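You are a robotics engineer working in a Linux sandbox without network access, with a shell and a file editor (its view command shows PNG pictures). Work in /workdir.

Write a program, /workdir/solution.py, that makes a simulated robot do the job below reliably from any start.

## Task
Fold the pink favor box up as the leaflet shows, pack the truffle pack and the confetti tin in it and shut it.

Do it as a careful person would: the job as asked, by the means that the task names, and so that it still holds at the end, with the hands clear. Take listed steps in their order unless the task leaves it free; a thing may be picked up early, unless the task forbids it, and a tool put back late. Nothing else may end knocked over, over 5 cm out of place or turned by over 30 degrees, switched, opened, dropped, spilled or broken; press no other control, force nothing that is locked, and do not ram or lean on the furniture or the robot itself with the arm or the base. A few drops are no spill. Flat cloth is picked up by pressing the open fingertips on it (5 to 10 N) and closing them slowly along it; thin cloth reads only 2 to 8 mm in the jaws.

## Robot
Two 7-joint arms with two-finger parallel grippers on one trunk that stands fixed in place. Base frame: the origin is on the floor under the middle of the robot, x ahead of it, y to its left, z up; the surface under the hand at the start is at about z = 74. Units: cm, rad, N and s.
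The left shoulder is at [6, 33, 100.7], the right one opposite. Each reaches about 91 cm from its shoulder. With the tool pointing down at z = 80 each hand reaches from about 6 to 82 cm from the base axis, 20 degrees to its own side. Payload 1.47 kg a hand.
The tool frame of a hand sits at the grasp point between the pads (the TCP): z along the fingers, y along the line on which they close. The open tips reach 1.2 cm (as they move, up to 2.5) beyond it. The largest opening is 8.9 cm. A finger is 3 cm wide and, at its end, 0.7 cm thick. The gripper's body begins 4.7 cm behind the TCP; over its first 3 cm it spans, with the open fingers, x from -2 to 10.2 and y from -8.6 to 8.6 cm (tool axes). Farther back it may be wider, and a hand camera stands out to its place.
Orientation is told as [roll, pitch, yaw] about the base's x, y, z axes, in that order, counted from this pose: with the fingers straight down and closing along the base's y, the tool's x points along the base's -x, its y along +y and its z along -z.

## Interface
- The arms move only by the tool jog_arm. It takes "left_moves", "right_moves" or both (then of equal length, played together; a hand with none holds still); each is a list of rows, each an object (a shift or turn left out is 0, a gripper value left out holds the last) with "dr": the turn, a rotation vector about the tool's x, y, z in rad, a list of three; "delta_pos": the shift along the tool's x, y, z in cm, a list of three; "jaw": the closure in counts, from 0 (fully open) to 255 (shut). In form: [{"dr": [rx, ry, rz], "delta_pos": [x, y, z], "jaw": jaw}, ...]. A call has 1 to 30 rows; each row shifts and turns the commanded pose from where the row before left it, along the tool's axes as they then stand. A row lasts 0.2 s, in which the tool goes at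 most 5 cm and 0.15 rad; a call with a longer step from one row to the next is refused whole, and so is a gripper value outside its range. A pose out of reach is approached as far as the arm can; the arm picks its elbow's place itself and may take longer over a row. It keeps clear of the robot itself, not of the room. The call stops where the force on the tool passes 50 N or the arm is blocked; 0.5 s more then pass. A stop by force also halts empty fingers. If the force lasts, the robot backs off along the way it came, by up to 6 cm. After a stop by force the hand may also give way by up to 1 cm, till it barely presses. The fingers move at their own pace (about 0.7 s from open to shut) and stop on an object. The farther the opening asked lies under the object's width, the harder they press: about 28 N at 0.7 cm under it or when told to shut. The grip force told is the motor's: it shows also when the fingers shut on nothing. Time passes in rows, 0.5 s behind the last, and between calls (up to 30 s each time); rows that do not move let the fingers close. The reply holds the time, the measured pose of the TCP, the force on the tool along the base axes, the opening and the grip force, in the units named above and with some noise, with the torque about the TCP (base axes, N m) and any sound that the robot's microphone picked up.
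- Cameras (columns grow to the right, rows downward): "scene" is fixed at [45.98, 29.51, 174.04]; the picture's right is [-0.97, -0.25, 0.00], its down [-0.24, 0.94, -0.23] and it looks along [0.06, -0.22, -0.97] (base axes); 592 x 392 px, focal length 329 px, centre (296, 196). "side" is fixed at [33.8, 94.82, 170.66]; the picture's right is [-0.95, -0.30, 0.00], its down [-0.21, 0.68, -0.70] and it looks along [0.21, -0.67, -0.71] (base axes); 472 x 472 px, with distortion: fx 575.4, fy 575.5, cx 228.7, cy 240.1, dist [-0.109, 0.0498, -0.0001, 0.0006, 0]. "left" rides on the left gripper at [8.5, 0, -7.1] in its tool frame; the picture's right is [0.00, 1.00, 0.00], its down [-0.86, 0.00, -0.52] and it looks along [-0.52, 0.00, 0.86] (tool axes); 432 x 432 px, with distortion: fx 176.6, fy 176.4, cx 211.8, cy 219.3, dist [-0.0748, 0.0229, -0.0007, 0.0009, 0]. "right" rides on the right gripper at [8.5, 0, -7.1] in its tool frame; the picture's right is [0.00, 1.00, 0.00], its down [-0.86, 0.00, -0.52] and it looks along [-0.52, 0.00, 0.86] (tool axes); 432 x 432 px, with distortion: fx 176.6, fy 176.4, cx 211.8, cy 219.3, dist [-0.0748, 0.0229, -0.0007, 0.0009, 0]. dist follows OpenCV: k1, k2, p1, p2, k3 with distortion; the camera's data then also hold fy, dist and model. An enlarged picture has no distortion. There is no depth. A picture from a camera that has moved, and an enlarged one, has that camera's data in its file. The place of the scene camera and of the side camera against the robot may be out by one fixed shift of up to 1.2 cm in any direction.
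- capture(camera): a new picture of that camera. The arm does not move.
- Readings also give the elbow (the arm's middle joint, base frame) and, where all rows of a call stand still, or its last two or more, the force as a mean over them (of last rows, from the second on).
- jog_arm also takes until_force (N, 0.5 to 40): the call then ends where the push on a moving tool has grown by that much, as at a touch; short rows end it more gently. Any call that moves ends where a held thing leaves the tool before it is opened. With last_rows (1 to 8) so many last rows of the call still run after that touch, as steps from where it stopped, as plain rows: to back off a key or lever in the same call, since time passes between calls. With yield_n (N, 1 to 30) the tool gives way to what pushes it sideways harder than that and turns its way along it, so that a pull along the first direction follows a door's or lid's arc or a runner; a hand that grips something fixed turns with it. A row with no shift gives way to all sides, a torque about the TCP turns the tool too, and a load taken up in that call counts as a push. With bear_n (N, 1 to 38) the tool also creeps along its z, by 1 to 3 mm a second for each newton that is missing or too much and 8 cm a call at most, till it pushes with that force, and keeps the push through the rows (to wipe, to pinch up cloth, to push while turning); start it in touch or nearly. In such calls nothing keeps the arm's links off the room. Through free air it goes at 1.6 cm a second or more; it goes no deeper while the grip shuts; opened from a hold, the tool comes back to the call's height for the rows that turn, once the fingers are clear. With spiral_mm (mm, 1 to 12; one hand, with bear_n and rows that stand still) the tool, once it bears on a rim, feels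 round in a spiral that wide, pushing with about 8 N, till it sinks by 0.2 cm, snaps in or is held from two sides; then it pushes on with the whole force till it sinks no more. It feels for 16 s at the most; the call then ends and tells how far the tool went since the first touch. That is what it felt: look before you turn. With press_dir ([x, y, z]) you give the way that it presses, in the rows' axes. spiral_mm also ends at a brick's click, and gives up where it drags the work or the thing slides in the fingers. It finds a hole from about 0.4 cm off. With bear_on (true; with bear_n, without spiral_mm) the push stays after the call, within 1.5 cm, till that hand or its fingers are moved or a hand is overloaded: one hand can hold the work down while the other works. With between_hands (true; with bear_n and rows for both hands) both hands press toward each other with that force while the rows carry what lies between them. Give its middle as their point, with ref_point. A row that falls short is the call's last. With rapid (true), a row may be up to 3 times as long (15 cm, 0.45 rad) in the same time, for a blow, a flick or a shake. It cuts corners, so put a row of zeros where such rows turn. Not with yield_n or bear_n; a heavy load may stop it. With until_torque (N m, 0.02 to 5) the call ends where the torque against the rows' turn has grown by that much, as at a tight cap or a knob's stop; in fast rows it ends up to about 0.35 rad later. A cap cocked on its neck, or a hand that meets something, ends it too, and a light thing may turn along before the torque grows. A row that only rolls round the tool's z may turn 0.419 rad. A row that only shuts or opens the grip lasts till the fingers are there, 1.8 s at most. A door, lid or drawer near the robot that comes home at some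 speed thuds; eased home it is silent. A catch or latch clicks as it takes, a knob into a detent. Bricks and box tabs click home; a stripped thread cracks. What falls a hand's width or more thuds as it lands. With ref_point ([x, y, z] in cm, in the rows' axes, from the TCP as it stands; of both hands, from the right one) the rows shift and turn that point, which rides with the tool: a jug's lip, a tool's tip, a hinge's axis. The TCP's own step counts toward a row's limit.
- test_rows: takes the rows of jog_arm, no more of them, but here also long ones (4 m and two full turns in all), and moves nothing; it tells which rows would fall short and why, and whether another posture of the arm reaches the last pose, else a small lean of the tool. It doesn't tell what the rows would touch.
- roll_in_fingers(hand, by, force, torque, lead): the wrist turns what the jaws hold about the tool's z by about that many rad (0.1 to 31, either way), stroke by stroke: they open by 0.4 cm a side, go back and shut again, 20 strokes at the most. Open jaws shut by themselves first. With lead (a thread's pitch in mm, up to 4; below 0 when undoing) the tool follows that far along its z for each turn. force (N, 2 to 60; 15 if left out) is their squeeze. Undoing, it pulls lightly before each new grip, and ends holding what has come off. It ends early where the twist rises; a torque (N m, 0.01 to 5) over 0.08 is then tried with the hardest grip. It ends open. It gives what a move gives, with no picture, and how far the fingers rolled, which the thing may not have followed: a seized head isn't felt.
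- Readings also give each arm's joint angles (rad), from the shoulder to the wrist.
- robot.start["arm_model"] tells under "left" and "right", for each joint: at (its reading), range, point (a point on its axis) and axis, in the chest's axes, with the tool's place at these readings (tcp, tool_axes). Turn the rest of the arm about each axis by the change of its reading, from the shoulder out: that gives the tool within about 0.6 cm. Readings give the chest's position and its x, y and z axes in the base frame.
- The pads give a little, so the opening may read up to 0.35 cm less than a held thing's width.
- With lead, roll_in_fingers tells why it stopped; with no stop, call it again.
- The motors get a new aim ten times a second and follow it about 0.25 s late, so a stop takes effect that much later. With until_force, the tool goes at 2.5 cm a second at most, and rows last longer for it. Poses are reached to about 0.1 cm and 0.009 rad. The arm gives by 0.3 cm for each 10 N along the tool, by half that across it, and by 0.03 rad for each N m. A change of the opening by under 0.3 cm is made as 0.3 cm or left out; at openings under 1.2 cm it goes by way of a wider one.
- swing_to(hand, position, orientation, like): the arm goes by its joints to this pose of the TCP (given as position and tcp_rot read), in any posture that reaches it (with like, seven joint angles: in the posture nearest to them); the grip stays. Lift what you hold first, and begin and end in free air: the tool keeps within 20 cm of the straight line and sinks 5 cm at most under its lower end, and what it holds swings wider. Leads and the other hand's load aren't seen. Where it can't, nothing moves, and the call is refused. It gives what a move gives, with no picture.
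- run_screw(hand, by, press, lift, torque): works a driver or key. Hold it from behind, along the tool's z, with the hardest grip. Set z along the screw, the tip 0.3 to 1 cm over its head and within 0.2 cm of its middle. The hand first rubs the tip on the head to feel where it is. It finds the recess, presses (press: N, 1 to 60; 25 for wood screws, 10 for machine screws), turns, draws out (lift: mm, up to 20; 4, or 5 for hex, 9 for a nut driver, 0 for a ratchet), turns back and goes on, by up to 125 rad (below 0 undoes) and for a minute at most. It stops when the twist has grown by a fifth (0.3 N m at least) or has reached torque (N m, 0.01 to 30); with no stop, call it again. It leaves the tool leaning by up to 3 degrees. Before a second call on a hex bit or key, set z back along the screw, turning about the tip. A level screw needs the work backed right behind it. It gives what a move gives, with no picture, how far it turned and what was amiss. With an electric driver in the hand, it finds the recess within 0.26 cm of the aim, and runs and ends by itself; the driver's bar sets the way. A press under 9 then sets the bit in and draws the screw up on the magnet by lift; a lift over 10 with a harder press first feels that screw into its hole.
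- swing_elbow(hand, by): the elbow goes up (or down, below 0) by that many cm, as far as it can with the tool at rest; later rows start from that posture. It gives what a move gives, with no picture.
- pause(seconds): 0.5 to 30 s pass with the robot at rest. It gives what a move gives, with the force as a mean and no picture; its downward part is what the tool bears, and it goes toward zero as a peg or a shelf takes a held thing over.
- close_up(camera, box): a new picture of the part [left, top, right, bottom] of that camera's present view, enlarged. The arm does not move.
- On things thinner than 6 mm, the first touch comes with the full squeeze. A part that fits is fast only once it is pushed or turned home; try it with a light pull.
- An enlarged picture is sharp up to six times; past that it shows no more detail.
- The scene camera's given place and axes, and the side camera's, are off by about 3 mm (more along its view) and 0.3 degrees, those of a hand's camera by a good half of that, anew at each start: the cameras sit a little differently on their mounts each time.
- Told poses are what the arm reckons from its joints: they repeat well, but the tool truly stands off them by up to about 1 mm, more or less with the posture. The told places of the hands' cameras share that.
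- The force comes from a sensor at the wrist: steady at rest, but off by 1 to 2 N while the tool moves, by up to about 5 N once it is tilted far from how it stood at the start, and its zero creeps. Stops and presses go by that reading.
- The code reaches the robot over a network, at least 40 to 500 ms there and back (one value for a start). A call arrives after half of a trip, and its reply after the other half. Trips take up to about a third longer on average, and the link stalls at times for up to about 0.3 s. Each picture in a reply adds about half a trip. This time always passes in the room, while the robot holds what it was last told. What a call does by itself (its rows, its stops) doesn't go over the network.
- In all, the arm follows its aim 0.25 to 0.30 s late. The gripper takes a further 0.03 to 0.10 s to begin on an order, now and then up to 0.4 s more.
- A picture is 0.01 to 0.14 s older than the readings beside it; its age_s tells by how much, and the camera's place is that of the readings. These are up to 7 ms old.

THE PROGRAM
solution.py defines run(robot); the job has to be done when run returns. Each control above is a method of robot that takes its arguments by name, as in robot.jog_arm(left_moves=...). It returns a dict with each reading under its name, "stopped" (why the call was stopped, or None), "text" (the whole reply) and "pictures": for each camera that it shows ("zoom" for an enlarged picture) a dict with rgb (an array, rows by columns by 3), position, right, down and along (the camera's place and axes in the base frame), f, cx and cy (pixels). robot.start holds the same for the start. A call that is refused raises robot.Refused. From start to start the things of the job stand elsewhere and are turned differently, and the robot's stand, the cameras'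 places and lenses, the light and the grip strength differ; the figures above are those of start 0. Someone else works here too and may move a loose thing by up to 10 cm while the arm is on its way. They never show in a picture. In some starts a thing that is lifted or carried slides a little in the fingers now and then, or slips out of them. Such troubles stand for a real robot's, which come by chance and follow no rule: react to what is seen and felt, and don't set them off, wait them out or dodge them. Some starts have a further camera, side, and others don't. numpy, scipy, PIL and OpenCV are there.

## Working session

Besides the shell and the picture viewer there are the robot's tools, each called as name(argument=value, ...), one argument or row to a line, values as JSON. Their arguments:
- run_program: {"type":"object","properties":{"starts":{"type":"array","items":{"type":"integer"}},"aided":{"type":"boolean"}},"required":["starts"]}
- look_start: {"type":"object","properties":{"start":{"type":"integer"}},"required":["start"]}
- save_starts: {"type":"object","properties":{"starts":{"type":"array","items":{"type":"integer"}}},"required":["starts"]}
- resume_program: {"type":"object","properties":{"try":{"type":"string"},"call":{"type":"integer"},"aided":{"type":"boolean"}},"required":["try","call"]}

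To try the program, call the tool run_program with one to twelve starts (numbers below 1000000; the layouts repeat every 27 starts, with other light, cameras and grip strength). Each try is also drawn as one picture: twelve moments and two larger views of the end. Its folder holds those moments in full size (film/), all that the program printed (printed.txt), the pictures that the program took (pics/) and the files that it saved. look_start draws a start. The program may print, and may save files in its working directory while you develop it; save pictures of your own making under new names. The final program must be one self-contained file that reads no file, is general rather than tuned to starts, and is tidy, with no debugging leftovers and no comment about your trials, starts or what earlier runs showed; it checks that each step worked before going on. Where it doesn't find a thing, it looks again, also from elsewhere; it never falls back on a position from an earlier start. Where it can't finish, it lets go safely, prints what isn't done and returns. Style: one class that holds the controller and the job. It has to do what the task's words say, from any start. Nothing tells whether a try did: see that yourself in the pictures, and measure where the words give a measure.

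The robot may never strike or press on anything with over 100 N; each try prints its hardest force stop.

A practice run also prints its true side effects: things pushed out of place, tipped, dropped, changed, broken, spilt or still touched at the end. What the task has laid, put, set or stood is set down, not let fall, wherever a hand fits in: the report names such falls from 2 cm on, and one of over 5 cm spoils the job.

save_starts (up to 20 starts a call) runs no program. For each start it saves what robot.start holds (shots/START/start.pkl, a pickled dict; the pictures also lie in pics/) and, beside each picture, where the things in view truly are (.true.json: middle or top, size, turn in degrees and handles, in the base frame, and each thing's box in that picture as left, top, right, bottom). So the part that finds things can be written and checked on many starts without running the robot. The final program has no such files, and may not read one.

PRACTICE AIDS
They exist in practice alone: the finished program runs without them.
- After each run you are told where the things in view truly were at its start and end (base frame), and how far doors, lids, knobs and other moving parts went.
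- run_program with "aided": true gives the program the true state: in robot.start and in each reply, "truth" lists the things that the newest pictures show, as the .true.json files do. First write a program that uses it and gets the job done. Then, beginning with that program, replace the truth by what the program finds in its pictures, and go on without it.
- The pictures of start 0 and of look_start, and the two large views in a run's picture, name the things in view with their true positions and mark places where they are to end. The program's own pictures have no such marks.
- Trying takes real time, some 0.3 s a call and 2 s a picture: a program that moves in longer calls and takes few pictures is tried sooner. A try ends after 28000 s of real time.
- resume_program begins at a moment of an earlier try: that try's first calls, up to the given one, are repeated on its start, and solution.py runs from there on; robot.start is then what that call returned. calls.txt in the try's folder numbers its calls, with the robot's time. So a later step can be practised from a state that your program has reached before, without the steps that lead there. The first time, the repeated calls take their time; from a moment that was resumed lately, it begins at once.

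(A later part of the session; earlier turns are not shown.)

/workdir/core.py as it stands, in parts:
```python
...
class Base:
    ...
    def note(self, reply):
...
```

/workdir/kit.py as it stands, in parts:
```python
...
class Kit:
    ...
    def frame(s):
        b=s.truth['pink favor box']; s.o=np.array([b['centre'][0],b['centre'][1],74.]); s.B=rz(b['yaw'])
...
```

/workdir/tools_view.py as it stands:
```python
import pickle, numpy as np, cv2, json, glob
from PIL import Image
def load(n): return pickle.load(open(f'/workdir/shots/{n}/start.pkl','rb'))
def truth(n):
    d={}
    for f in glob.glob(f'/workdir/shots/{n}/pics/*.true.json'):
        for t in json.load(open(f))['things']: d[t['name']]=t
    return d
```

```bash
cd /workdir
mkdir -p src && cat > src/head.py <<'EOF'
"""Folds the pink favor box, packs the truffle pack and the confetti tin in it and shuts it."""
import re

import cv2
import numpy as np
from scipy import ndimage
from scipy.optimize import least_squares
from scipy.spatial.transform import Rotation as Rot

HANDS = ('left', 'right')
TOOL_DOWN = np.diag([-1.0, 1.0, -1.0])
UP = np.array([0.0, 0.0, 1.0])
OPEN = 8.9
BOARD = 0.15

# The top view of the table has x down its rows and y along its columns.
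MAP_CORNER = np.array([20.0, -70.0])
MAP_SHAPE = (320, 560)
MAP_SCALE = 4

# Length, width and height; the tin is round.
ITEMS = {'truffle pack': (10.5, 5.0, 1.9), 'confetti tin': (5.2, 5.2, 1.8)}


def blank_panels():
    """Each panel of the flat blank in box axes: its parent, its outline from the crease on, its azimuth from there."""
    def mirrored(half):
        return half + [(-x, y) for x, y in half[::-1]]
    panels = {
        'base': (None, mirrored([(8.65, -6.67), (8.65, 6.64)]), 0),
        'front': ('base', mirrored([(8.8, -6.67), (8.8, -12.38)]), -90),
        'rim': ('front', mirrored([(8.42, -12.38), (8.42, -13.06)]), -90),
        'inner': ('rim', mirrored([(8.4, -13.06), (8.1, -18.45), (6.4, -18.45), (6.4, -18.75), (3.1, -18.75),
                                   (3.1, -18.45)]), -90),
        'back': ('base', mirrored([(8.5, 6.64), (8.5, 12.33)]), 90),
        'lid': ('back', mirrored([(8.2, 12.33), (8.2, 24.65)]), 90),
        'flap': ('lid', mirrored([(7.7, 24.65), (7.7, 26.5), (6.55, 29.5)]), 90)}
    for name, s in (('far', 1), ('near', -1)):
        panels[name + ' side'] = 'base', [(s * 8.65, -6.35), (s * 14.4, -6.35), (s * 14.4, 6.35),
                                          (s * 8.65, 6.35)], 90 - 90 * s
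        panels[name + ' wing'] = 'lid', [(s * x, y) for x, y in (
            (8.17, 13), (9.2, 13.2), (10.1, 13.9), (11.1, 15), (12.05, 16.5), (13.1, 18.4), (13.1, 22.1),
            (8.17, 24))], 90 - 90 * s
        for end, e in (('front', -1), ('back', 1)):
            panels[f'{name} {end} ear'] = name + ' side', [(s * x, e * y) for x, y in (
                (8.85, 6.35), (14.25, 6.35), (14.25, 10.25), (13.25, 12.3), (8.85, 12.3))], 90 * e
    return {name: (parent, np.c_[np.array(outline, float), np.full(len(outline), BOARD)], azimuth)
            for name, (parent, outline, azimuth) in panels.items()}


PANELS = blank_panels()


def turn(axis, degrees):
    return Rot.from_euler(axis, degrees, degrees=True).as_matrix()


def unit(v):
    return v / np.maximum(np.linalg.norm(v, axis=-1, keepdims=True), 1e-9)


def heading(azimuth):
    return np.array([np.cos(np.radians(azimuth)), np.sin(np.radians(azimuth)), 0.0])


def ray(degrees):
    """A direction in the box's YZ plane, counted from Y toward up."""
    return np.roll(heading(degrees), 1)


def stance(camera, toward=0.0, lean=0.0):
    """Fingers down, the camera at one azimuth, the body leant toward another."""
    upright = turn('z', camera) @ np.diag([1.0, -1.0, -1.0])
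    return turn('z', toward) @ turn('y', lean) @ turn('z', -toward) @ upright


def tip_reach(width):
    """How far the fingertips stand beyond the TCP at this opening."""
    return np.sqrt(5.5 ** 2 - (width / 2 - 1) ** 2) - 3.02


def box_axes(yaw):
    """X away from the robot and Y toward the lid: mirrored where the lid lies to the right."""
    return turn('z', yaw) @ np.diag([np.sign(np.cos(np.radians(yaw))), 1.0, 1.0])


def project(picture, points):
    """Pixels of base-frame points, and their depths."""
    x, y, depth = np.moveaxis((points - picture['position']) @ picture['axes'], -1, 0)
    x, y = (np.clip(v / np.maximum(depth, 0.5), -2.5, 2.5) for v in (x, y))
    if picture.get('dist') is not None:
        k1, k2, p1, p2, k3 = picture['dist']
        r = x * x + y * y
        s = 1 + k1 * r + k2 * r * r + k3 * r ** 3
        x, y = x * s + 2 * p1 * x * y + p2 * (r + 2 * x * x), y * s + p1 * (r + 2 * y * y) + 2 * p2 * x * y
    focal = picture['f'], picture.get('fy', picture['f'])
    return np.stack([x, y], -1) * focal + (picture['cx'] - 0.5, picture['cy'] - 0.5), depth


def sample(image, pixels):
    pixels = pixels.astype(np.float32)
    return cv2.remap(image, pixels[..., 0], pixels[..., 1], cv2.INTER_LINEAR, borderValue=(np.nan,) * 3)


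def cells(points):
    """Column and row in the top view."""
    return ((np.asarray(points)[..., :2] - MAP_CORNER) * MAP_SCALE)[..., ::-1]


def painted(polygons, shape=MAP_SHAPE):
    mask = np.zeros(shape, np.uint8)
    for polygon in polygons:
        cv2.fillPoly(mask, [np.round(polygon * 16).astype(np.int32)], 1, shift=4)
    return mask


class Trouble(Exception):
    pass

EOF
cat > src/sight.py <<'EOF'

    # Seeing the box

    def picture(self, camera):
        return self.prepared(camera, self.note(self.robot.capture(camera=camera))['pictures'][camera])

    @staticmethod
    def prepared(camera, picture):
        rgb = cv2.GaussianBlur(np.asarray(picture['rgb'], np.float32), (0, 0), 0.6)
        return {**picture, 'camera': camera, 'rgb': rgb, 'position': np.array(picture['position'], float),
                'axes': np.array([picture['right'], picture['down'], picture['along']], float).T}

    def mounted(self, picture, mount=None):
        """The picture with its camera's place corrected for how it sits on its mount."""
        mount = self.mounts[picture['camera']] if mount is None else mount
        return {**picture, 'position': picture['position'] + picture['axes'] @ mount[:3],
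                'axes': picture['axes'] @ Rot.from_rotvec(mount[3:], degrees=True).as_matrix()}

    def top_view(self, picture, height):
        rows, columns = np.indices(MAP_SHAPE) / MAP_SCALE
        points = np.stack([rows + MAP_CORNER[0], columns + MAP_CORNER[1], np.full(MAP_SHAPE, self.table + height)], -1)
        return sample(picture['rgb'], project(self.mounted(picture), points)[0])

    @staticmethod
    def pinkness(rgb):
        """Red and blue over green, against the brightness."""
        r, g, b = np.moveaxis(rgb, -1, 0)
        return (0.8 * r + 0.2 * np.minimum(b, r) - g) / (r + g + 30)

    def placings(self, pose, folds):
        """For each panel, the rotation and shift that take its flat points to the base frame."""
        placings = {'base': (box_axes(pose[2]), np.array([pose[0], pose[1], self.table]))}
        for name, (parent, outline, azimuth) in PANELS.items():
            if parent:
                spin = Rot.from_rotvec(heading(azimuth - 90) * folds[name], degrees=True).as_matrix()
                rotation, shift = placings[parent]
                placings[name] = rotation @ spin, shift + rotation @ (outline[0] - spin @ outline[0])
        return placings

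    def faces(self, picture, placings):
        """For each panel, the flat outline of the face that it turns to the camera, and that face's pixels."""
        faces = {}
        for name, (rotation, shift) in placings.items():
            outline = PANELS[name][1]
            outline = outline + BOARD * UP * np.sign((picture['position'] - shift - rotation @ outline[0]) @ rotation[:, 2])
            ends = np.roll(outline, -1, 0)
            dense = np.concatenate([np.linspace(a, b, int(np.linalg.norm(b - a) / 0.4) + 1, endpoint=False)
                                    for a, b in zip(outline, ends)])
            faces[name] = dense, *project(picture, dense @ rotation.T + shift)
        return faces

    def contour(self, picture, placings, reach):
        """Points on the model's silhouette, each with the nearest place across it where the picture's pink ends."""
        picture = self.mounted(picture)
        faces = self.faces(picture, placings)
        cover = painted([pixels for _, pixels, _ in faces.values()], picture['rgb'].shape[:2]).astype(np.float32)
        names = np.concatenate([[name] * len(face[0]) for name, face in faces.items()])
        flat, pixels, depth = (np.concatenate(part) for part in zip(*faces.values()))
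        before, after = (np.concatenate([unit(k * (np.roll(p, -k, 0) - p)) for _, p, _ in faces.values()]) for k in (-1, 1))
        normal = after[:, ::-1] * (1, -1)
        size = depth / picture['f']
        probe = np.maximum(0.45 / size, 2.0)[:, None, None] * normal[:, None] * [[-1], [1]]
        inner, outer = sample(cover, pixels[:, None] + probe).T
        normal *= np.sign(inner - outer)[:, None]
        keep = (np.abs(inner - outer) > 0.9) & ((before * after).sum(1) > 0.97) & (depth > 4)
        if not keep.any():
            return None
        names, flat, pixels, normal, size = (a[keep] for a in (names, flat, pixels, normal, size))

        span = np.maximum(reach / size, 2.0)
        steps = np.linspace(-1, 1, 61) * (span + 3)[:, None]
        colours = sample(picture['rgb'], pixels[:, None] + steps[..., None] * normal[:, None])
        excess = colours[..., 0] - colours[..., 1]
        lag = np.ceil(2.2 / (steps[:, 1] - steps[:, 0])).astype(int)[:, None]
        rows, columns = np.indices(steps.shape)
        behind, ahead = np.maximum(columns - lag, 0), np.minimum(columns + lag, 60)
        inside, outside = excess[rows, behind], excess[rows, ahead]
        level = excess - (inside + np.maximum(outside, 0)) / 2
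        falls = ((level > 0) & (np.roll(level, -1, 1) <= 0) & (np.abs(steps) < span[:, None])
                 & (self.pinkness(colours)[rows, behind] > 0.04) & (inside > 14) & (outside < 0.35 * inside))
        nearest = np.where(falls, np.abs(steps), np.inf).argmin(1)
        rows = np.flatnonzero(falls.any(1))
        a, b = level[rows, nearest[rows]], level[rows, nearest[rows] + 1]
        offset = steps[rows, nearest[rows]] + a / (a - b) * (steps[rows, 1] - steps[rows, 0])
        return {'names': names[rows], 'flat': flat[rows], 'normal': normal[rows], 'size': size[rows],
                'seen': pixels[rows] + offset[:, None] * normal[rows], 'asked': len(names)}

    def fit(self, pictures, loose=None, reaches=(1.2, 0.8, 0.5, 0.3), calibrate=False):
        """Match the model to the pictures: its pose, the loose folds within their spreads, and the mounts if asked.

        Gives the share of the silhouette that was met, and how uncertain each loose fold still is.
        """
        loose = loose or {}
        cameras = sorted({picture['camera'] for picture in pictures}) if calibrate else []
        prior = np.r_[self.box, [self.folds[name] for name in loose], np.zeros(6 * len(cameras))]
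        spread = np.r_[1.0, 1.0, 3.0, list(loose.values()),
                       [v for camera in cameras for v in [0.2 if camera in HANDS else 0.8] * 3 + [0.25] * 3]]

        def unpack(values):
            folds = {**self.folds, **dict(zip(loose, values[3:]))}
            return values[:3], folds, {**self.mounts, **dict(zip(cameras, values[3 + len(loose):].reshape(-1, 6)))}

        def misses(values):
            pose, folds, mounts = unpack(values)
            placings, result = self.placings(pose, folds), []
            for picture, found in matches:
                points = found['flat'].copy()
                for name, rows in found['rows'].items():
                    points[rows] = points[rows] @ placings[name][0].T + placings[name][1]
                pixels = project(self.mounted(picture, mounts[picture['camera']]), points)[0]
                result.append(((pixels - found['seen']) * found['normal']).sum(1) * found['size'])
            return np.concatenate(result)

        values, doubt = prior.copy(), spread
        for reach in reaches:
            pose, folds, self.mounts = unpack(values)
            matches = [(picture, self.contour(picture, self.placings(pose, folds), reach)) for picture in pictures]
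            matches = [(picture, found) for picture, found in matches if found and len(found['names'])]
            if sum(len(found['names']) for _, found in matches) < 25:
                return 0.0, dict(zip(loose, spread[3:]))
            for _, found in matches:
                found['rows'] = {name: found['names'] == name for name in set(found['names'])}
            noise = 3 * np.hypot(0.05, 0.4 * np.concatenate([found['size'] for _, found in matches]))
            for _ in range(3):
                miss = misses(values)
                slopes = np.stack([(misses(values + 0.01 * e) - miss) / 0.01 for e in np.eye(len(values))], 1)
                weight = 1 / (1 + (miss / (0.4 * reach)) ** 2) ** 2 / noise ** 2
                firmness = slopes.T @ (slopes * weight[:, None]) + np.diag(spread ** -2.0)
                values = values - np.linalg.solve(firmness, slopes.T @ (weight * miss) + (values - prior) / spread ** 2)
            doubt = np.sqrt(np.diag(np.linalg.inv(firmness)))
        pose, self.folds, self.mounts = unpack(values)
        self.set_frame(pose)
        met = (np.abs(misses(values)) < 0.2).sum() / sum(found['asked'] for _, found in matches)
        return met, dict(zip(loose, doubt[3:]))

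    def search(self, picture):
        """Find the box anywhere in the top view by its pink footprint."""
        pink = np.nan_to_num(self.pinkness(self.top_view(picture, 0.3)))
        score = np.clip((pink - 0.045) / 0.02, -1, 1).astype(np.float32)[::2, ::2]
        best = -np.inf, None
        for yaw in np.arange(-178, 180, 4.0):
            placings = self.placings((0, 0, yaw), self.folds)
            outlines = [(PANELS[name][1] @ rotation.T + shift)[:, 1::-1] for name, (rotation, shift) in placings.items()]
            shape = painted([(outline + 33) * MAP_SCALE / 2 for outline in outlines], (33 * MAP_SCALE + 1,) * 2)
            rim = cv2.dilate(shape, np.ones((7, 7), np.uint8)) - shape
            match = cv2.filter2D(score, -1, (shape - 1.0 * rim).astype(np.float32), borderType=cv2.BORDER_CONSTANT)
            cell = np.unravel_index(match.argmax(), match.shape)
            best = max(best, (match.max() / (shape + rim).sum(), (*(MAP_CORNER + np.array(cell) * 2 / MAP_SCALE), yaw)))
        self.set_frame(best[1])
        return best[0]
EOF
cat > t1.py <<'EOF'
import sys,time
src=open('src/head.py').read()+'''
class J:
    def __init__(self):
        self.table=74.0; self.folds={n:0.0 for n in PANELS}; self.mounts={c:np.zeros(6) for c in ('left','right','scene','side')}
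    def set_frame(self,pose): self.box=np.array(pose,float)
'''+open('src/sight.py').read()
exec(src)
from tools_view import *
np.set_printoptions(suppress=True,precision=2,linewidth=150)
if __name__=='__main__':
  for n in range(27):
    s=load(n); t=truth(n)['pink favor box']; j=J(); P={c:j.prepared(c,p) for c,p in s['pictures'].items()}
    t0=time.time(); sc=j.search(P['scene']); T=np.r_[t['centre'][:2],t['yaw']]
    d=lambda: np.r_[(j.box-T)[:2],((j.box-T)[2]+180)%360-180]
    a=d(); m,_=j.fit([P['scene']],reaches=(2,1.2,0.8,0.5)); b=d(); out=''
    for h in HANDS:
        j.set_frame(T+[0.5,-0.4,1]); m2,_=j.fit([P[h]]); out+=f' {h} {m2:.2f} {d()}'
    print(n,'%.2f'%sc,a,'%.2f'%m,b,out,'%.1fs'%(time.time()-t0))
EOF
python3 t1.py
```

```text
0 0.84 [ 0.9 -0.4  1. ] 0.68 [ 0.81 -0.42 -0.19]  left 0.42 [-0.23  0.11 -0.29] right 0.62 [ 0.03 -0.05  0.01] 0.6s
1 0.95 [0.3 0.4 1. ] 0.97 [ 0.34  0.5  -0.17]  left 0.89 [ 0.17  0.11 -0.2 ] right 0.85 [-0.16 -0.18  0.38] 0.5s
2 0.92 [-1.1 -0.7 -1. ] 0.95 [-0.84 -0.68  0.11]  left 0.32 [0.05 0.42 0.9 ] right 0.48 [ 0.17 -0.04  0.43] 0.5s
3 0.91 [0.4 0.1 2. ] 0.92 [0.09 0.19 0.11]  left 0.96 [-0.02 -0.17 -0.1 ] right 0.53 [ 0.15 -0.11 -0.08] 0.5s
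4 0.93 [-0.3  0.2  0. ] 0.82 [-0.38  0.32  0.15]  left 0.89 [ 0.04 -0.28  0.53] right 0.39 [ 0.09 -0.24 -0.08] 0.5s
5 0.95 [-0.3 -0.4 -1. ] 0.97 [-0.31 -0.21  0.05]  left 0.54 [ 0.04 -0.37 -0.02] right 0.73 [ 0.3  -0.14 -0.16] 0.5s
6 0.84 [-0.6 -0.6 -2. ] 0.74 [-0.72 -0.69  0.1 ]  left 0.56 [-0.22 -0.04  0.13] right 0.90 [ 0.12 -0.12 -0.21] 0.5s
7 0.89 [-1.1  0.3  0. ] 0.78 [-1.05  0.25 -0.36]  left 0.64 [0.   0.03 0.13] right 0.22 [-0.04 -0.24  0.86] 0.5s
8 0.89 [-0.4 -1.  -1. ] 0.49 [-0.25 -1.02  0.47]  left 0.00 [ 0.5 -0.4  1. ] right 0.80 [-0.23  0.12  0.33] 0.5s
9 0.89 [-0.3  0.5 -1. ] 0.75 [-0.12  0.21  0.41]  left 0.48 [-0.1   0.28  0.38] right 0.39 [0.15 0.13 0.16] 0.5s
10 0.93 [ 0.7  0.9 -2. ] 0.98 [0.59 0.75 0.02]  left 0.50 [-0.35 -0.06  0.01] right 0.27 [-0.    0.17  0.  ] 0.5s
11 0.73 [0.6 0.  0. ] 0.62 [ 0.49 -0.1   0.23]  left 0.86 [-0.17  0.56  0.28] right 0.38 [0.4  0.31 0.3 ] 0.5s
12 0.78 [-0.4  1.3  1. ] 0.80 [-0.08  1.21  0.21]  left 0.57 [ 0.02 -0.07  0.38] right 0.35 [ 0.   -0.22  0.53] 0.5s
13 0.95 [-1.   0.6  0. ] 0.87 [-0.8   0.51 -0.68]  left 0.48 [0.46 0.02 0.61] right 0.33 [ 0.36  0.17 -0.6 ] 0.5s
14 0.94 [-0.9  0.4 -1. ] 0.83 [-0.89  0.29 -0.59]  left 0.00 [ 0.5 -0.4  1. ] right 0.47 [ 0.25 -0.05 -0.15] 0.5s
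15 0.85 [-0.8  0.5  0. ] 0.86 [-0.79  0.37 -0.61]  left 0.19 [0.28 0.22 0.27] right 0.38 [0.4  0.08 0.51] 0.5s
16 0.95 [ 0.8 -1.1  0. ] 0.97 [ 1.   -1.01  0.09]  left 0.92 [0.01 0.19 0.05] right 0.29 [-0.45 -0.12  0.07] 0.5s
17 0.91 [ 0.  -0.1  1. ] 0.86 [-0.35  0.03 -0.34]  left 0.50 [0.04 0.18 0.02] right 0.41 [-0.27  0.24 -0.68] 0.5s
18 0.88 [-1.1 -0.3 -1. ] 0.86 [-1.1  -0.21  0.17]  left 0.43 [ 0.16  0.18 -0.04] right 0.17 [-0.05 -0.29  0.37] 0.5s
19 0.94 [0.6 0.8 2. ] 0.98 [0.63 0.62 0.21]  left 0.30 [-0.06  0.32  0.22] right 0.67 [-0.16 -0.01  0.23] 0.5s
20 0.93 [-0.8  0.1 -2. ] 0.97 [-0.83  0.24 -0.42]  left 0.60 [ 0.33 -0.26 -0.02] right 0.63 [-0.02  0.08 -0.03] 0.5s
21 0.67 [ 0.8 -1.   2. ] 0.66 [ 0.31 -0.88  0.22]  left 0.66 [-0.01 -0.3   0.21] right 0.43 [0.02 0.08 0.62] 0.5s
22 0.90 [-0.3  0.1  0. ] 0.93 [-0.24  0.13 -0.41]  left 0.12 [0.42 0.23 1.06] right 0.98 [-0.45 -0.73 -0.03] 0.5s
23 0.77 [ 0.1 -0.4  0. ] 0.60 [-0.06 -0.08 -0.29]  left 0.64 [ 0.29 -0.24 -0.17] right 0.53 [-0.09 -0.29  0.05] 0.5s
24 0.95 [-0.5  0.1 -1. ] 0.71 [-0.31 -0.1   0.14]  left 0.76 [-0.07  0.18  0.29] right 0.13 [0.77 0.61 0.85] 0.5s
25 0.80 [-0.4 -1.6  1. ] 0.79 [-0.31 -1.36 -0.02]  left 0.15 [-0.01  0.18  0.02] right 0.71 [-0.15  0.14  0.19] 0.5s
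26 0.94 [-0.9  0.7 -1. ] 0.96 [-0.69  0.59  0.17]  left 0.78 [ 0.07  0.05 -0.02] right 0.58 [ 0.1  -0.09  0.3 ] 0.5s
```

```bash
cd /workdir && ls && wc -l *.py src/*
```

```text
core.py
dev.py
e.py
geo.py
kit.py
lay.py
mk.sh
mont.py
ops.py
p.sh
pics
runs
sheet.py
shots
solution.py
src
start0
t1.py
tmp
tools_view.py
  258 core.py
   11 dev.py
    6 e.py
   31 geo.py
  136 kit.py
   22 lay.py
   16 mont.py
  275 ops.py
   18 sheet.py
  550 solution.py
   19 t1.py
    8 tools_view.py
  119 src/head.py
  150 src/sight.py
 1619 total
```

```bash
cd /workdir && cat src/head.py && cat src/sight.py
```

```text
"""Folds the pink favor box, packs the truffle pack and the confetti tin in it and shuts it."""
import re

import cv2
import numpy as np
from scipy import ndimage
from scipy.optimize import least_squares
from scipy.spatial.transform import Rotation as Rot

HANDS = ('left', 'right')
TOOL_DOWN = np.diag([-1.0, 1.0, -1.0])
UP = np.array([0.0, 0.0, 1.0])
OPEN = 8.9
BOARD = 0.15

# The top view of the table has x down its rows and y along its columns.
MAP_CORNER = np.array([20.0, -70.0])
MAP_SHAPE = (320, 560)
MAP_SCALE = 4

# Length, width and height; the tin is round.
ITEMS = {'truffle pack': (10.5, 5.0, 1.9), 'confetti tin': (5.2, 5.2, 1.8)}


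def blank_panels():
    """Each panel of the flat blank in box axes: its parent, its outline from the crease on, its azimuth from there."""
    def mirrored(half):
        return half + [(-x, y) for x, y in half[::-1]]
    panels = {
        'base': (None, mirrored([(8.65, -6.67), (8.65, 6.64)]), 0),
        'front': ('base', mirrored([(8.8, -6.67), (8.8, -12.38)]), -90),
        'rim': ('front', mirrored([(8.42, -12.38), (8.42, -13.06)]), -90),
        'inner': ('rim', mirrored([(8.4, -13.06), (8.1, -18.45), (6.4, -18.45), (6.4, -18.75), (3.1, -18.75),
                                   (3.1, -18.45)]), -90),
        'back': ('base', mirrored([(8.5, 6.64), (8.5, 12.33)]), 90),
        'lid': ('back', mirrored([(8.2, 12.33), (8.2, 24.65)]), 90),
        'flap': ('lid', mirrored([(7.7, 24.65), (7.7, 26.5), (6.55, 29.5)]), 90)}
    for name, s in (('far', 1), ('near', -1)):
        panels[name + ' side'] = 'base', [(s * 8.65, -6.35), (s * 14.4, -6.35), (s * 14.4, 6.35),
                                          (s * 8.65, 6.35)], 90 - 90 * s
        panels[name + ' wing'] = 'lid', [(s * x, y) for x, y in (
            (8.17, 13), (9.2, 13.2), (10.1, 13.9), (11.1, 15), (12.05, 16.5), (13.1, 18.4), (13.1, 22.1),
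            (8.17, 24))], 90 - 90 * s
        for end, e in (('front', -1), ('back', 1)):
            panels[f'{name} {end} ear'] = name + ' side', [(s * x, e * y) for x, y in (
                (8.85, 6.35), (14.25, 6.35), (14.25, 10.25), (13.25, 12.3), (8.85, 12.3))], 90 * e
    return {name: (parent, np.c_[np.array(outline, float), np.full(len(outline), BOARD)], azimuth)
            for name, (parent, outline, azimuth) in panels.items()}


PANELS = blank_panels()


def turn(axis, degrees):
    return Rot.from_euler(axis, degrees, degrees=True).as_matrix()


def unit(v):
    return v / np.maximum(np.linalg.norm(v, axis=-1, keepdims=True), 1e-9)


def heading(azimuth):
    return np.array([np.cos(np.radians(azimuth)), np.sin(np.radians(azimuth)), 0.0])


def ray(degrees):
    """A direction in the box's YZ plane, counted from Y toward up."""
    return np.roll(heading(degrees), 1)


def stance(camera, toward=0.0, lean=0.0):
    """Fingers down, the camera at one azimuth, the body leant toward another."""
    upright = turn('z', camera) @ np.diag([1.0, -1.0, -1.0])
    return turn('z', toward) @ turn('y', lean) @ turn('z', -toward) @ upright


def tip_reach(width):
    """How far the fingertips stand beyond the TCP at this opening."""
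    return np.sqrt(5.5 ** 2 - (width / 2 - 1) ** 2) - 3.02


def box_axes(yaw):
    """X away from the robot and Y toward the lid: mirrored where the lid lies to the right."""
    return turn('z', yaw) @ np.diag([np.sign(np.cos(np.radians(yaw))), 1.0, 1.0])


def project(picture, points):
    """Pixels of base-frame points, and their depths."""
    x, y, depth = np.moveaxis((points - picture['position']) @ picture['axes'], -1, 0)
    x, y = (np.clip(v / np.maximum(depth, 0.5), -2.5, 2.5) for v in (x, y))
    if picture.get('dist') is not None:
        k1, k2, p1, p2, k3 = picture['dist']
        r = x * x + y * y
        s = 1 + k1 * r + k2 * r * r + k3 * r ** 3
        x, y = x * s + 2 * p1 * x * y + p2 * (r + 2 * x * x), y * s + p1 * (r + 2 * y * y) + 2 * p2 * x * y
    focal = picture['f'], picture.get('fy', picture['f'])
    return np.stack([x, y], -1) * focal + (picture['cx'] - 0.5, picture['cy'] - 0.5), depth


def sample(image, pixels):
    pixels = pixels.astype(np.float32)
    return cv2.remap(image, pixels[..., 0], pixels[..., 1], cv2.INTER_LINEAR, borderValue=(np.nan,) * 3)


def cells(points):
    """Column and row in the top view."""
    return ((np.asarray(points)[..., :2] - MAP_CORNER) * MAP_SCALE)[..., ::-1]


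def painted(polygons, shape=MAP_SHAPE):
    mask = np.zeros(shape, np.uint8)
    for polygon in polygons:
        cv2.fillPoly(mask, [np.round(polygon * 16).astype(np.int32)], 1, shift=4)
    return mask


class Trouble(Exception):
    pass


    # Seeing the box

    def picture(self, camera):
        return self.prepared(camera, self.note(self.robot.capture(camera=camera))['pictures'][camera])

    @staticmethod
    def prepared(camera, picture):
        rgb = cv2.GaussianBlur(np.asarray(picture['rgb'], np.float32), (0, 0), 0.6)
        return {**picture, 'camera': camera, 'rgb': rgb, 'position': np.array(picture['position'], float),
                'axes': np.array([picture['right'], picture['down'], picture['along']], float).T}

    def mounted(self, picture, mount=None):
        """The picture with its camera's place corrected for how it sits on its mount."""
        mount = self.mounts[picture['camera']] if mount is None else mount
        return {**picture, 'position': picture['position'] + picture['axes'] @ mount[:3],
                'axes': picture['axes'] @ Rot.from_rotvec(mount[3:], degrees=True).as_matrix()}

    def top_view(self, picture, height):
        rows, columns = np.indices(MAP_SHAPE) / MAP_SCALE
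        points = np.stack([rows + MAP_CORNER[0], columns + MAP_CORNER[1], np.full(MAP_SHAPE, self.table + height)], -1)
        return sample(picture['rgb'], project(self.mounted(picture), points)[0])

    @staticmethod
    def pinkness(rgb):
        """Red and blue over green, against the brightness."""
        r, g, b = np.moveaxis(rgb, -1, 0)
        return (0.8 * r + 0.2 * np.minimum(b, r) - g) / (r + g + 30)

    def placings(self, pose, folds):
        """For each panel, the rotation and shift that take its flat points to the base frame."""
        placings = {'base': (box_axes(pose[2]), np.array([pose[0], pose[1], self.table]))}
        for name, (parent, outline, azimuth) in PANELS.items():
            if parent:
                spin = Rot.from_rotvec(heading(azimuth - 90) * folds[name], degrees=True).as_matrix()
                rotation, shift = placings[parent]
                placings[name] = rotation @ spin, shift + rotation @ (outline[0] - spin @ outline[0])
        return placings

    def faces(self, picture, placings):
        """For each panel, the flat outline of the face that it turns to the camera, and that face's pixels."""
        faces = {}
        for name, (rotation, shift) in placings.items():
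            outline = PANELS[name][1]
            outline = outline + BOARD * UP * np.sign((picture['position'] - shift - rotation @ outline[0]) @ rotation[:, 2])
            ends = np.roll(outline, -1, 0)
            dense = np.concatenate([np.linspace(a, b, int(np.linalg.norm(b - a) / 0.4) + 1, endpoint=False)
                                    for a, b in zip(outline, ends)])
            faces[name] = dense, *project(picture, dense @ rotation.T + shift)
        return faces

    def contour(self, picture, placings, reach):
        """Points on the model's silhouette, each with the nearest place across it where the picture's pink ends."""
        picture = self.mounted(picture)
        faces = self.faces(picture, placings)
        cover = painted([pixels for _, pixels, _ in faces.values()], picture['rgb'].shape[:2]).astype(np.float32)
        names = np.concatenate([[name] * len(face[0]) for name, face in faces.items()])
        flat, pixels, depth = (np.concatenate(part) for part in zip(*faces.values()))
        before, after = (np.concatenate([unit(k * (np.roll(p, -k, 0) - p)) for _, p, _ in faces.values()]) for k in (-1, 1))
        normal = after[:, ::-1] * (1, -1)
        size = depth / picture['f']
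        probe = np.maximum(0.45 / size, 2.0)[:, None, None] * normal[:, None] * [[-1], [1]]
        inner, outer = sample(cover, pixels[:, None] + probe).T
        normal *= np.sign(inner - outer)[:, None]
        keep = (np.abs(inner - outer) > 0.9) & ((before * after).sum(1) > 0.97) & (depth > 4)
        if not keep.any():
            return None
        names, flat, pixels, normal, size = (a[keep] for a in (names, flat, pixels, normal, size))

        span = np.maximum(reach / size, 2.0)
        steps = np.linspace(-1, 1, 61) * (span + 3)[:, None]
        colours = sample(picture['rgb'], pixels[:, None] + steps[..., None] * normal[:, None])
        excess = colours[..., 0] - colours[..., 1]
        lag = np.ceil(2.2 / (steps[:, 1] - steps[:, 0])).astype(int)[:, None]
        rows, columns = np.indices(steps.shape)
        behind, ahead = np.maximum(columns - lag, 0), np.minimum(columns + lag, 60)
        inside, outside = excess[rows, behind], excess[rows, ahead]
        level = excess - (inside + np.maximum(outside, 0)) / 2
        falls = ((level > 0) & (np.roll(level, -1, 1) <= 0) & (np.abs(steps) < span[:, None])
                 & (self.pinkness(colours)[rows, behind] > 0.04) & (inside > 14) & (outside < 0.35 * inside))
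        nearest = np.where(falls, np.abs(steps), np.inf).argmin(1)
        rows = np.flatnonzero(falls.any(1))
        a, b = level[rows, nearest[rows]], level[rows, nearest[rows] + 1]
        offset = steps[rows, nearest[rows]] + a / (a - b) * (steps[rows, 1] - steps[rows, 0])
        return {'names': names[rows], 'flat': flat[rows], 'normal': normal[rows], 'size': size[rows],
                'seen': pixels[rows] + offset[:, None] * normal[rows], 'asked': len(names)}

    def fit(self, pictures, loose=None, reaches=(1.2, 0.8, 0.5, 0.3), calibrate=False):
        """Match the model to the pictures: its pose, the loose folds within their spreads, and the mounts if asked.

        Gives the share of the silhouette that was met, and how uncertain each loose fold still is.
        """
        loose = loose or {}
        cameras = sorted({picture['camera'] for picture in pictures}) if calibrate else []
        prior = np.r_[self.box, [self.folds[name] for name in loose], np.zeros(6 * len(cameras))]
        spread = np.r_[1.0, 1.0, 3.0, list(loose.values()),
                       [v for camera in cameras for v in [0.2 if camera in HANDS else 0.8] * 3 + [0.25] * 3]]

        def unpack(values):
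            folds = {**self.folds, **dict(zip(loose, values[3:]))}
            return values[:3], folds, {**self.mounts, **dict(zip(cameras, values[3 + len(loose):].reshape(-1, 6)))}

        def misses(values):
            pose, folds, mounts = unpack(values)
            placings, result = self.placings(pose, folds), []
            for picture, found in matches:
                points = found['flat'].copy()
                for name, rows in found['rows'].items():
                    points[rows] = points[rows] @ placings[name][0].T + placings[name][1]
                pixels = project(self.mounted(picture, mounts[picture['camera']]), points)[0]
                result.append(((pixels - found['seen']) * found['normal']).sum(1) * found['size'])
            return np.concatenate(result)

        values, doubt = prior.copy(), spread
        for reach in reaches:
            pose, folds, self.mounts = unpack(values)
            matches = [(picture, self.contour(picture, self.placings(pose, folds), reach)) for picture in pictures]
            matches = [(picture, found) for picture, found in matches if found and len(found['names'])]
            if sum(len(found['names']) for _, found in matches) < 25:
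                return 0.0, dict(zip(loose, spread[3:]))
            for _, found in matches:
                found['rows'] = {name: found['names'] == name for name in set(found['names'])}
            noise = 3 * np.hypot(0.05, 0.4 * np.concatenate([found['size'] for _, found in matches]))
            for _ in range(3):
                miss = misses(values)
                slopes = np.stack([(misses(values + 0.01 * e) - miss) / 0.01 for e in np.eye(len(values))], 1)
                weight = 1 / (1 + (miss / (0.4 * reach)) ** 2) ** 2 / noise ** 2
                firmness = slopes.T @ (slopes * weight[:, None]) + np.diag(spread ** -2.0)
                values = values - np.linalg.solve(firmness, slopes.T @ (weight * miss) + (values - prior) / spread ** 2)
            doubt = np.sqrt(np.diag(np.linalg.inv(firmness)))
        pose, self.folds, self.mounts = unpack(values)
        self.set_frame(pose)
        met = (np.abs(misses(values)) < 0.2).sum() / sum(found['asked'] for _, found in matches)
        return met, dict(zip(loose, doubt[3:]))

    def search(self, picture):
        """Find the box anywhere in the top view by its pink footprint."""
        pink = np.nan_to_num(self.pinkness(self.top_view(picture, 0.3)))
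        score = np.clip((pink - 0.045) / 0.02, -1, 1).astype(np.float32)[::2, ::2]
        best = -np.inf, None
        for yaw in np.arange(-178, 180, 4.0):
            placings = self.placings((0, 0, yaw), self.folds)
            outlines = [(PANELS[name][1] @ rotation.T + shift)[:, 1::-1] for name, (rotation, shift) in placings.items()]
            shape = painted([(outline + 33) * MAP_SCALE / 2 for outline in outlines], (33 * MAP_SCALE + 1,) * 2)
            rim = cv2.dilate(shape, np.ones((7, 7), np.uint8)) - shape
            match = cv2.filter2D(score, -1, (shape - 1.0 * rim).astype(np.float32), borderType=cv2.BORDER_CONSTANT)
            cell = np.unravel_index(match.argmax(), match.shape)
            best = max(best, (match.max() / (shape + rim).sum(), (*(MAP_CORNER + np.array(cell) * 2 / MAP_SCALE), yaw)))
        self.set_frame(best[1])
        return best[0]
```

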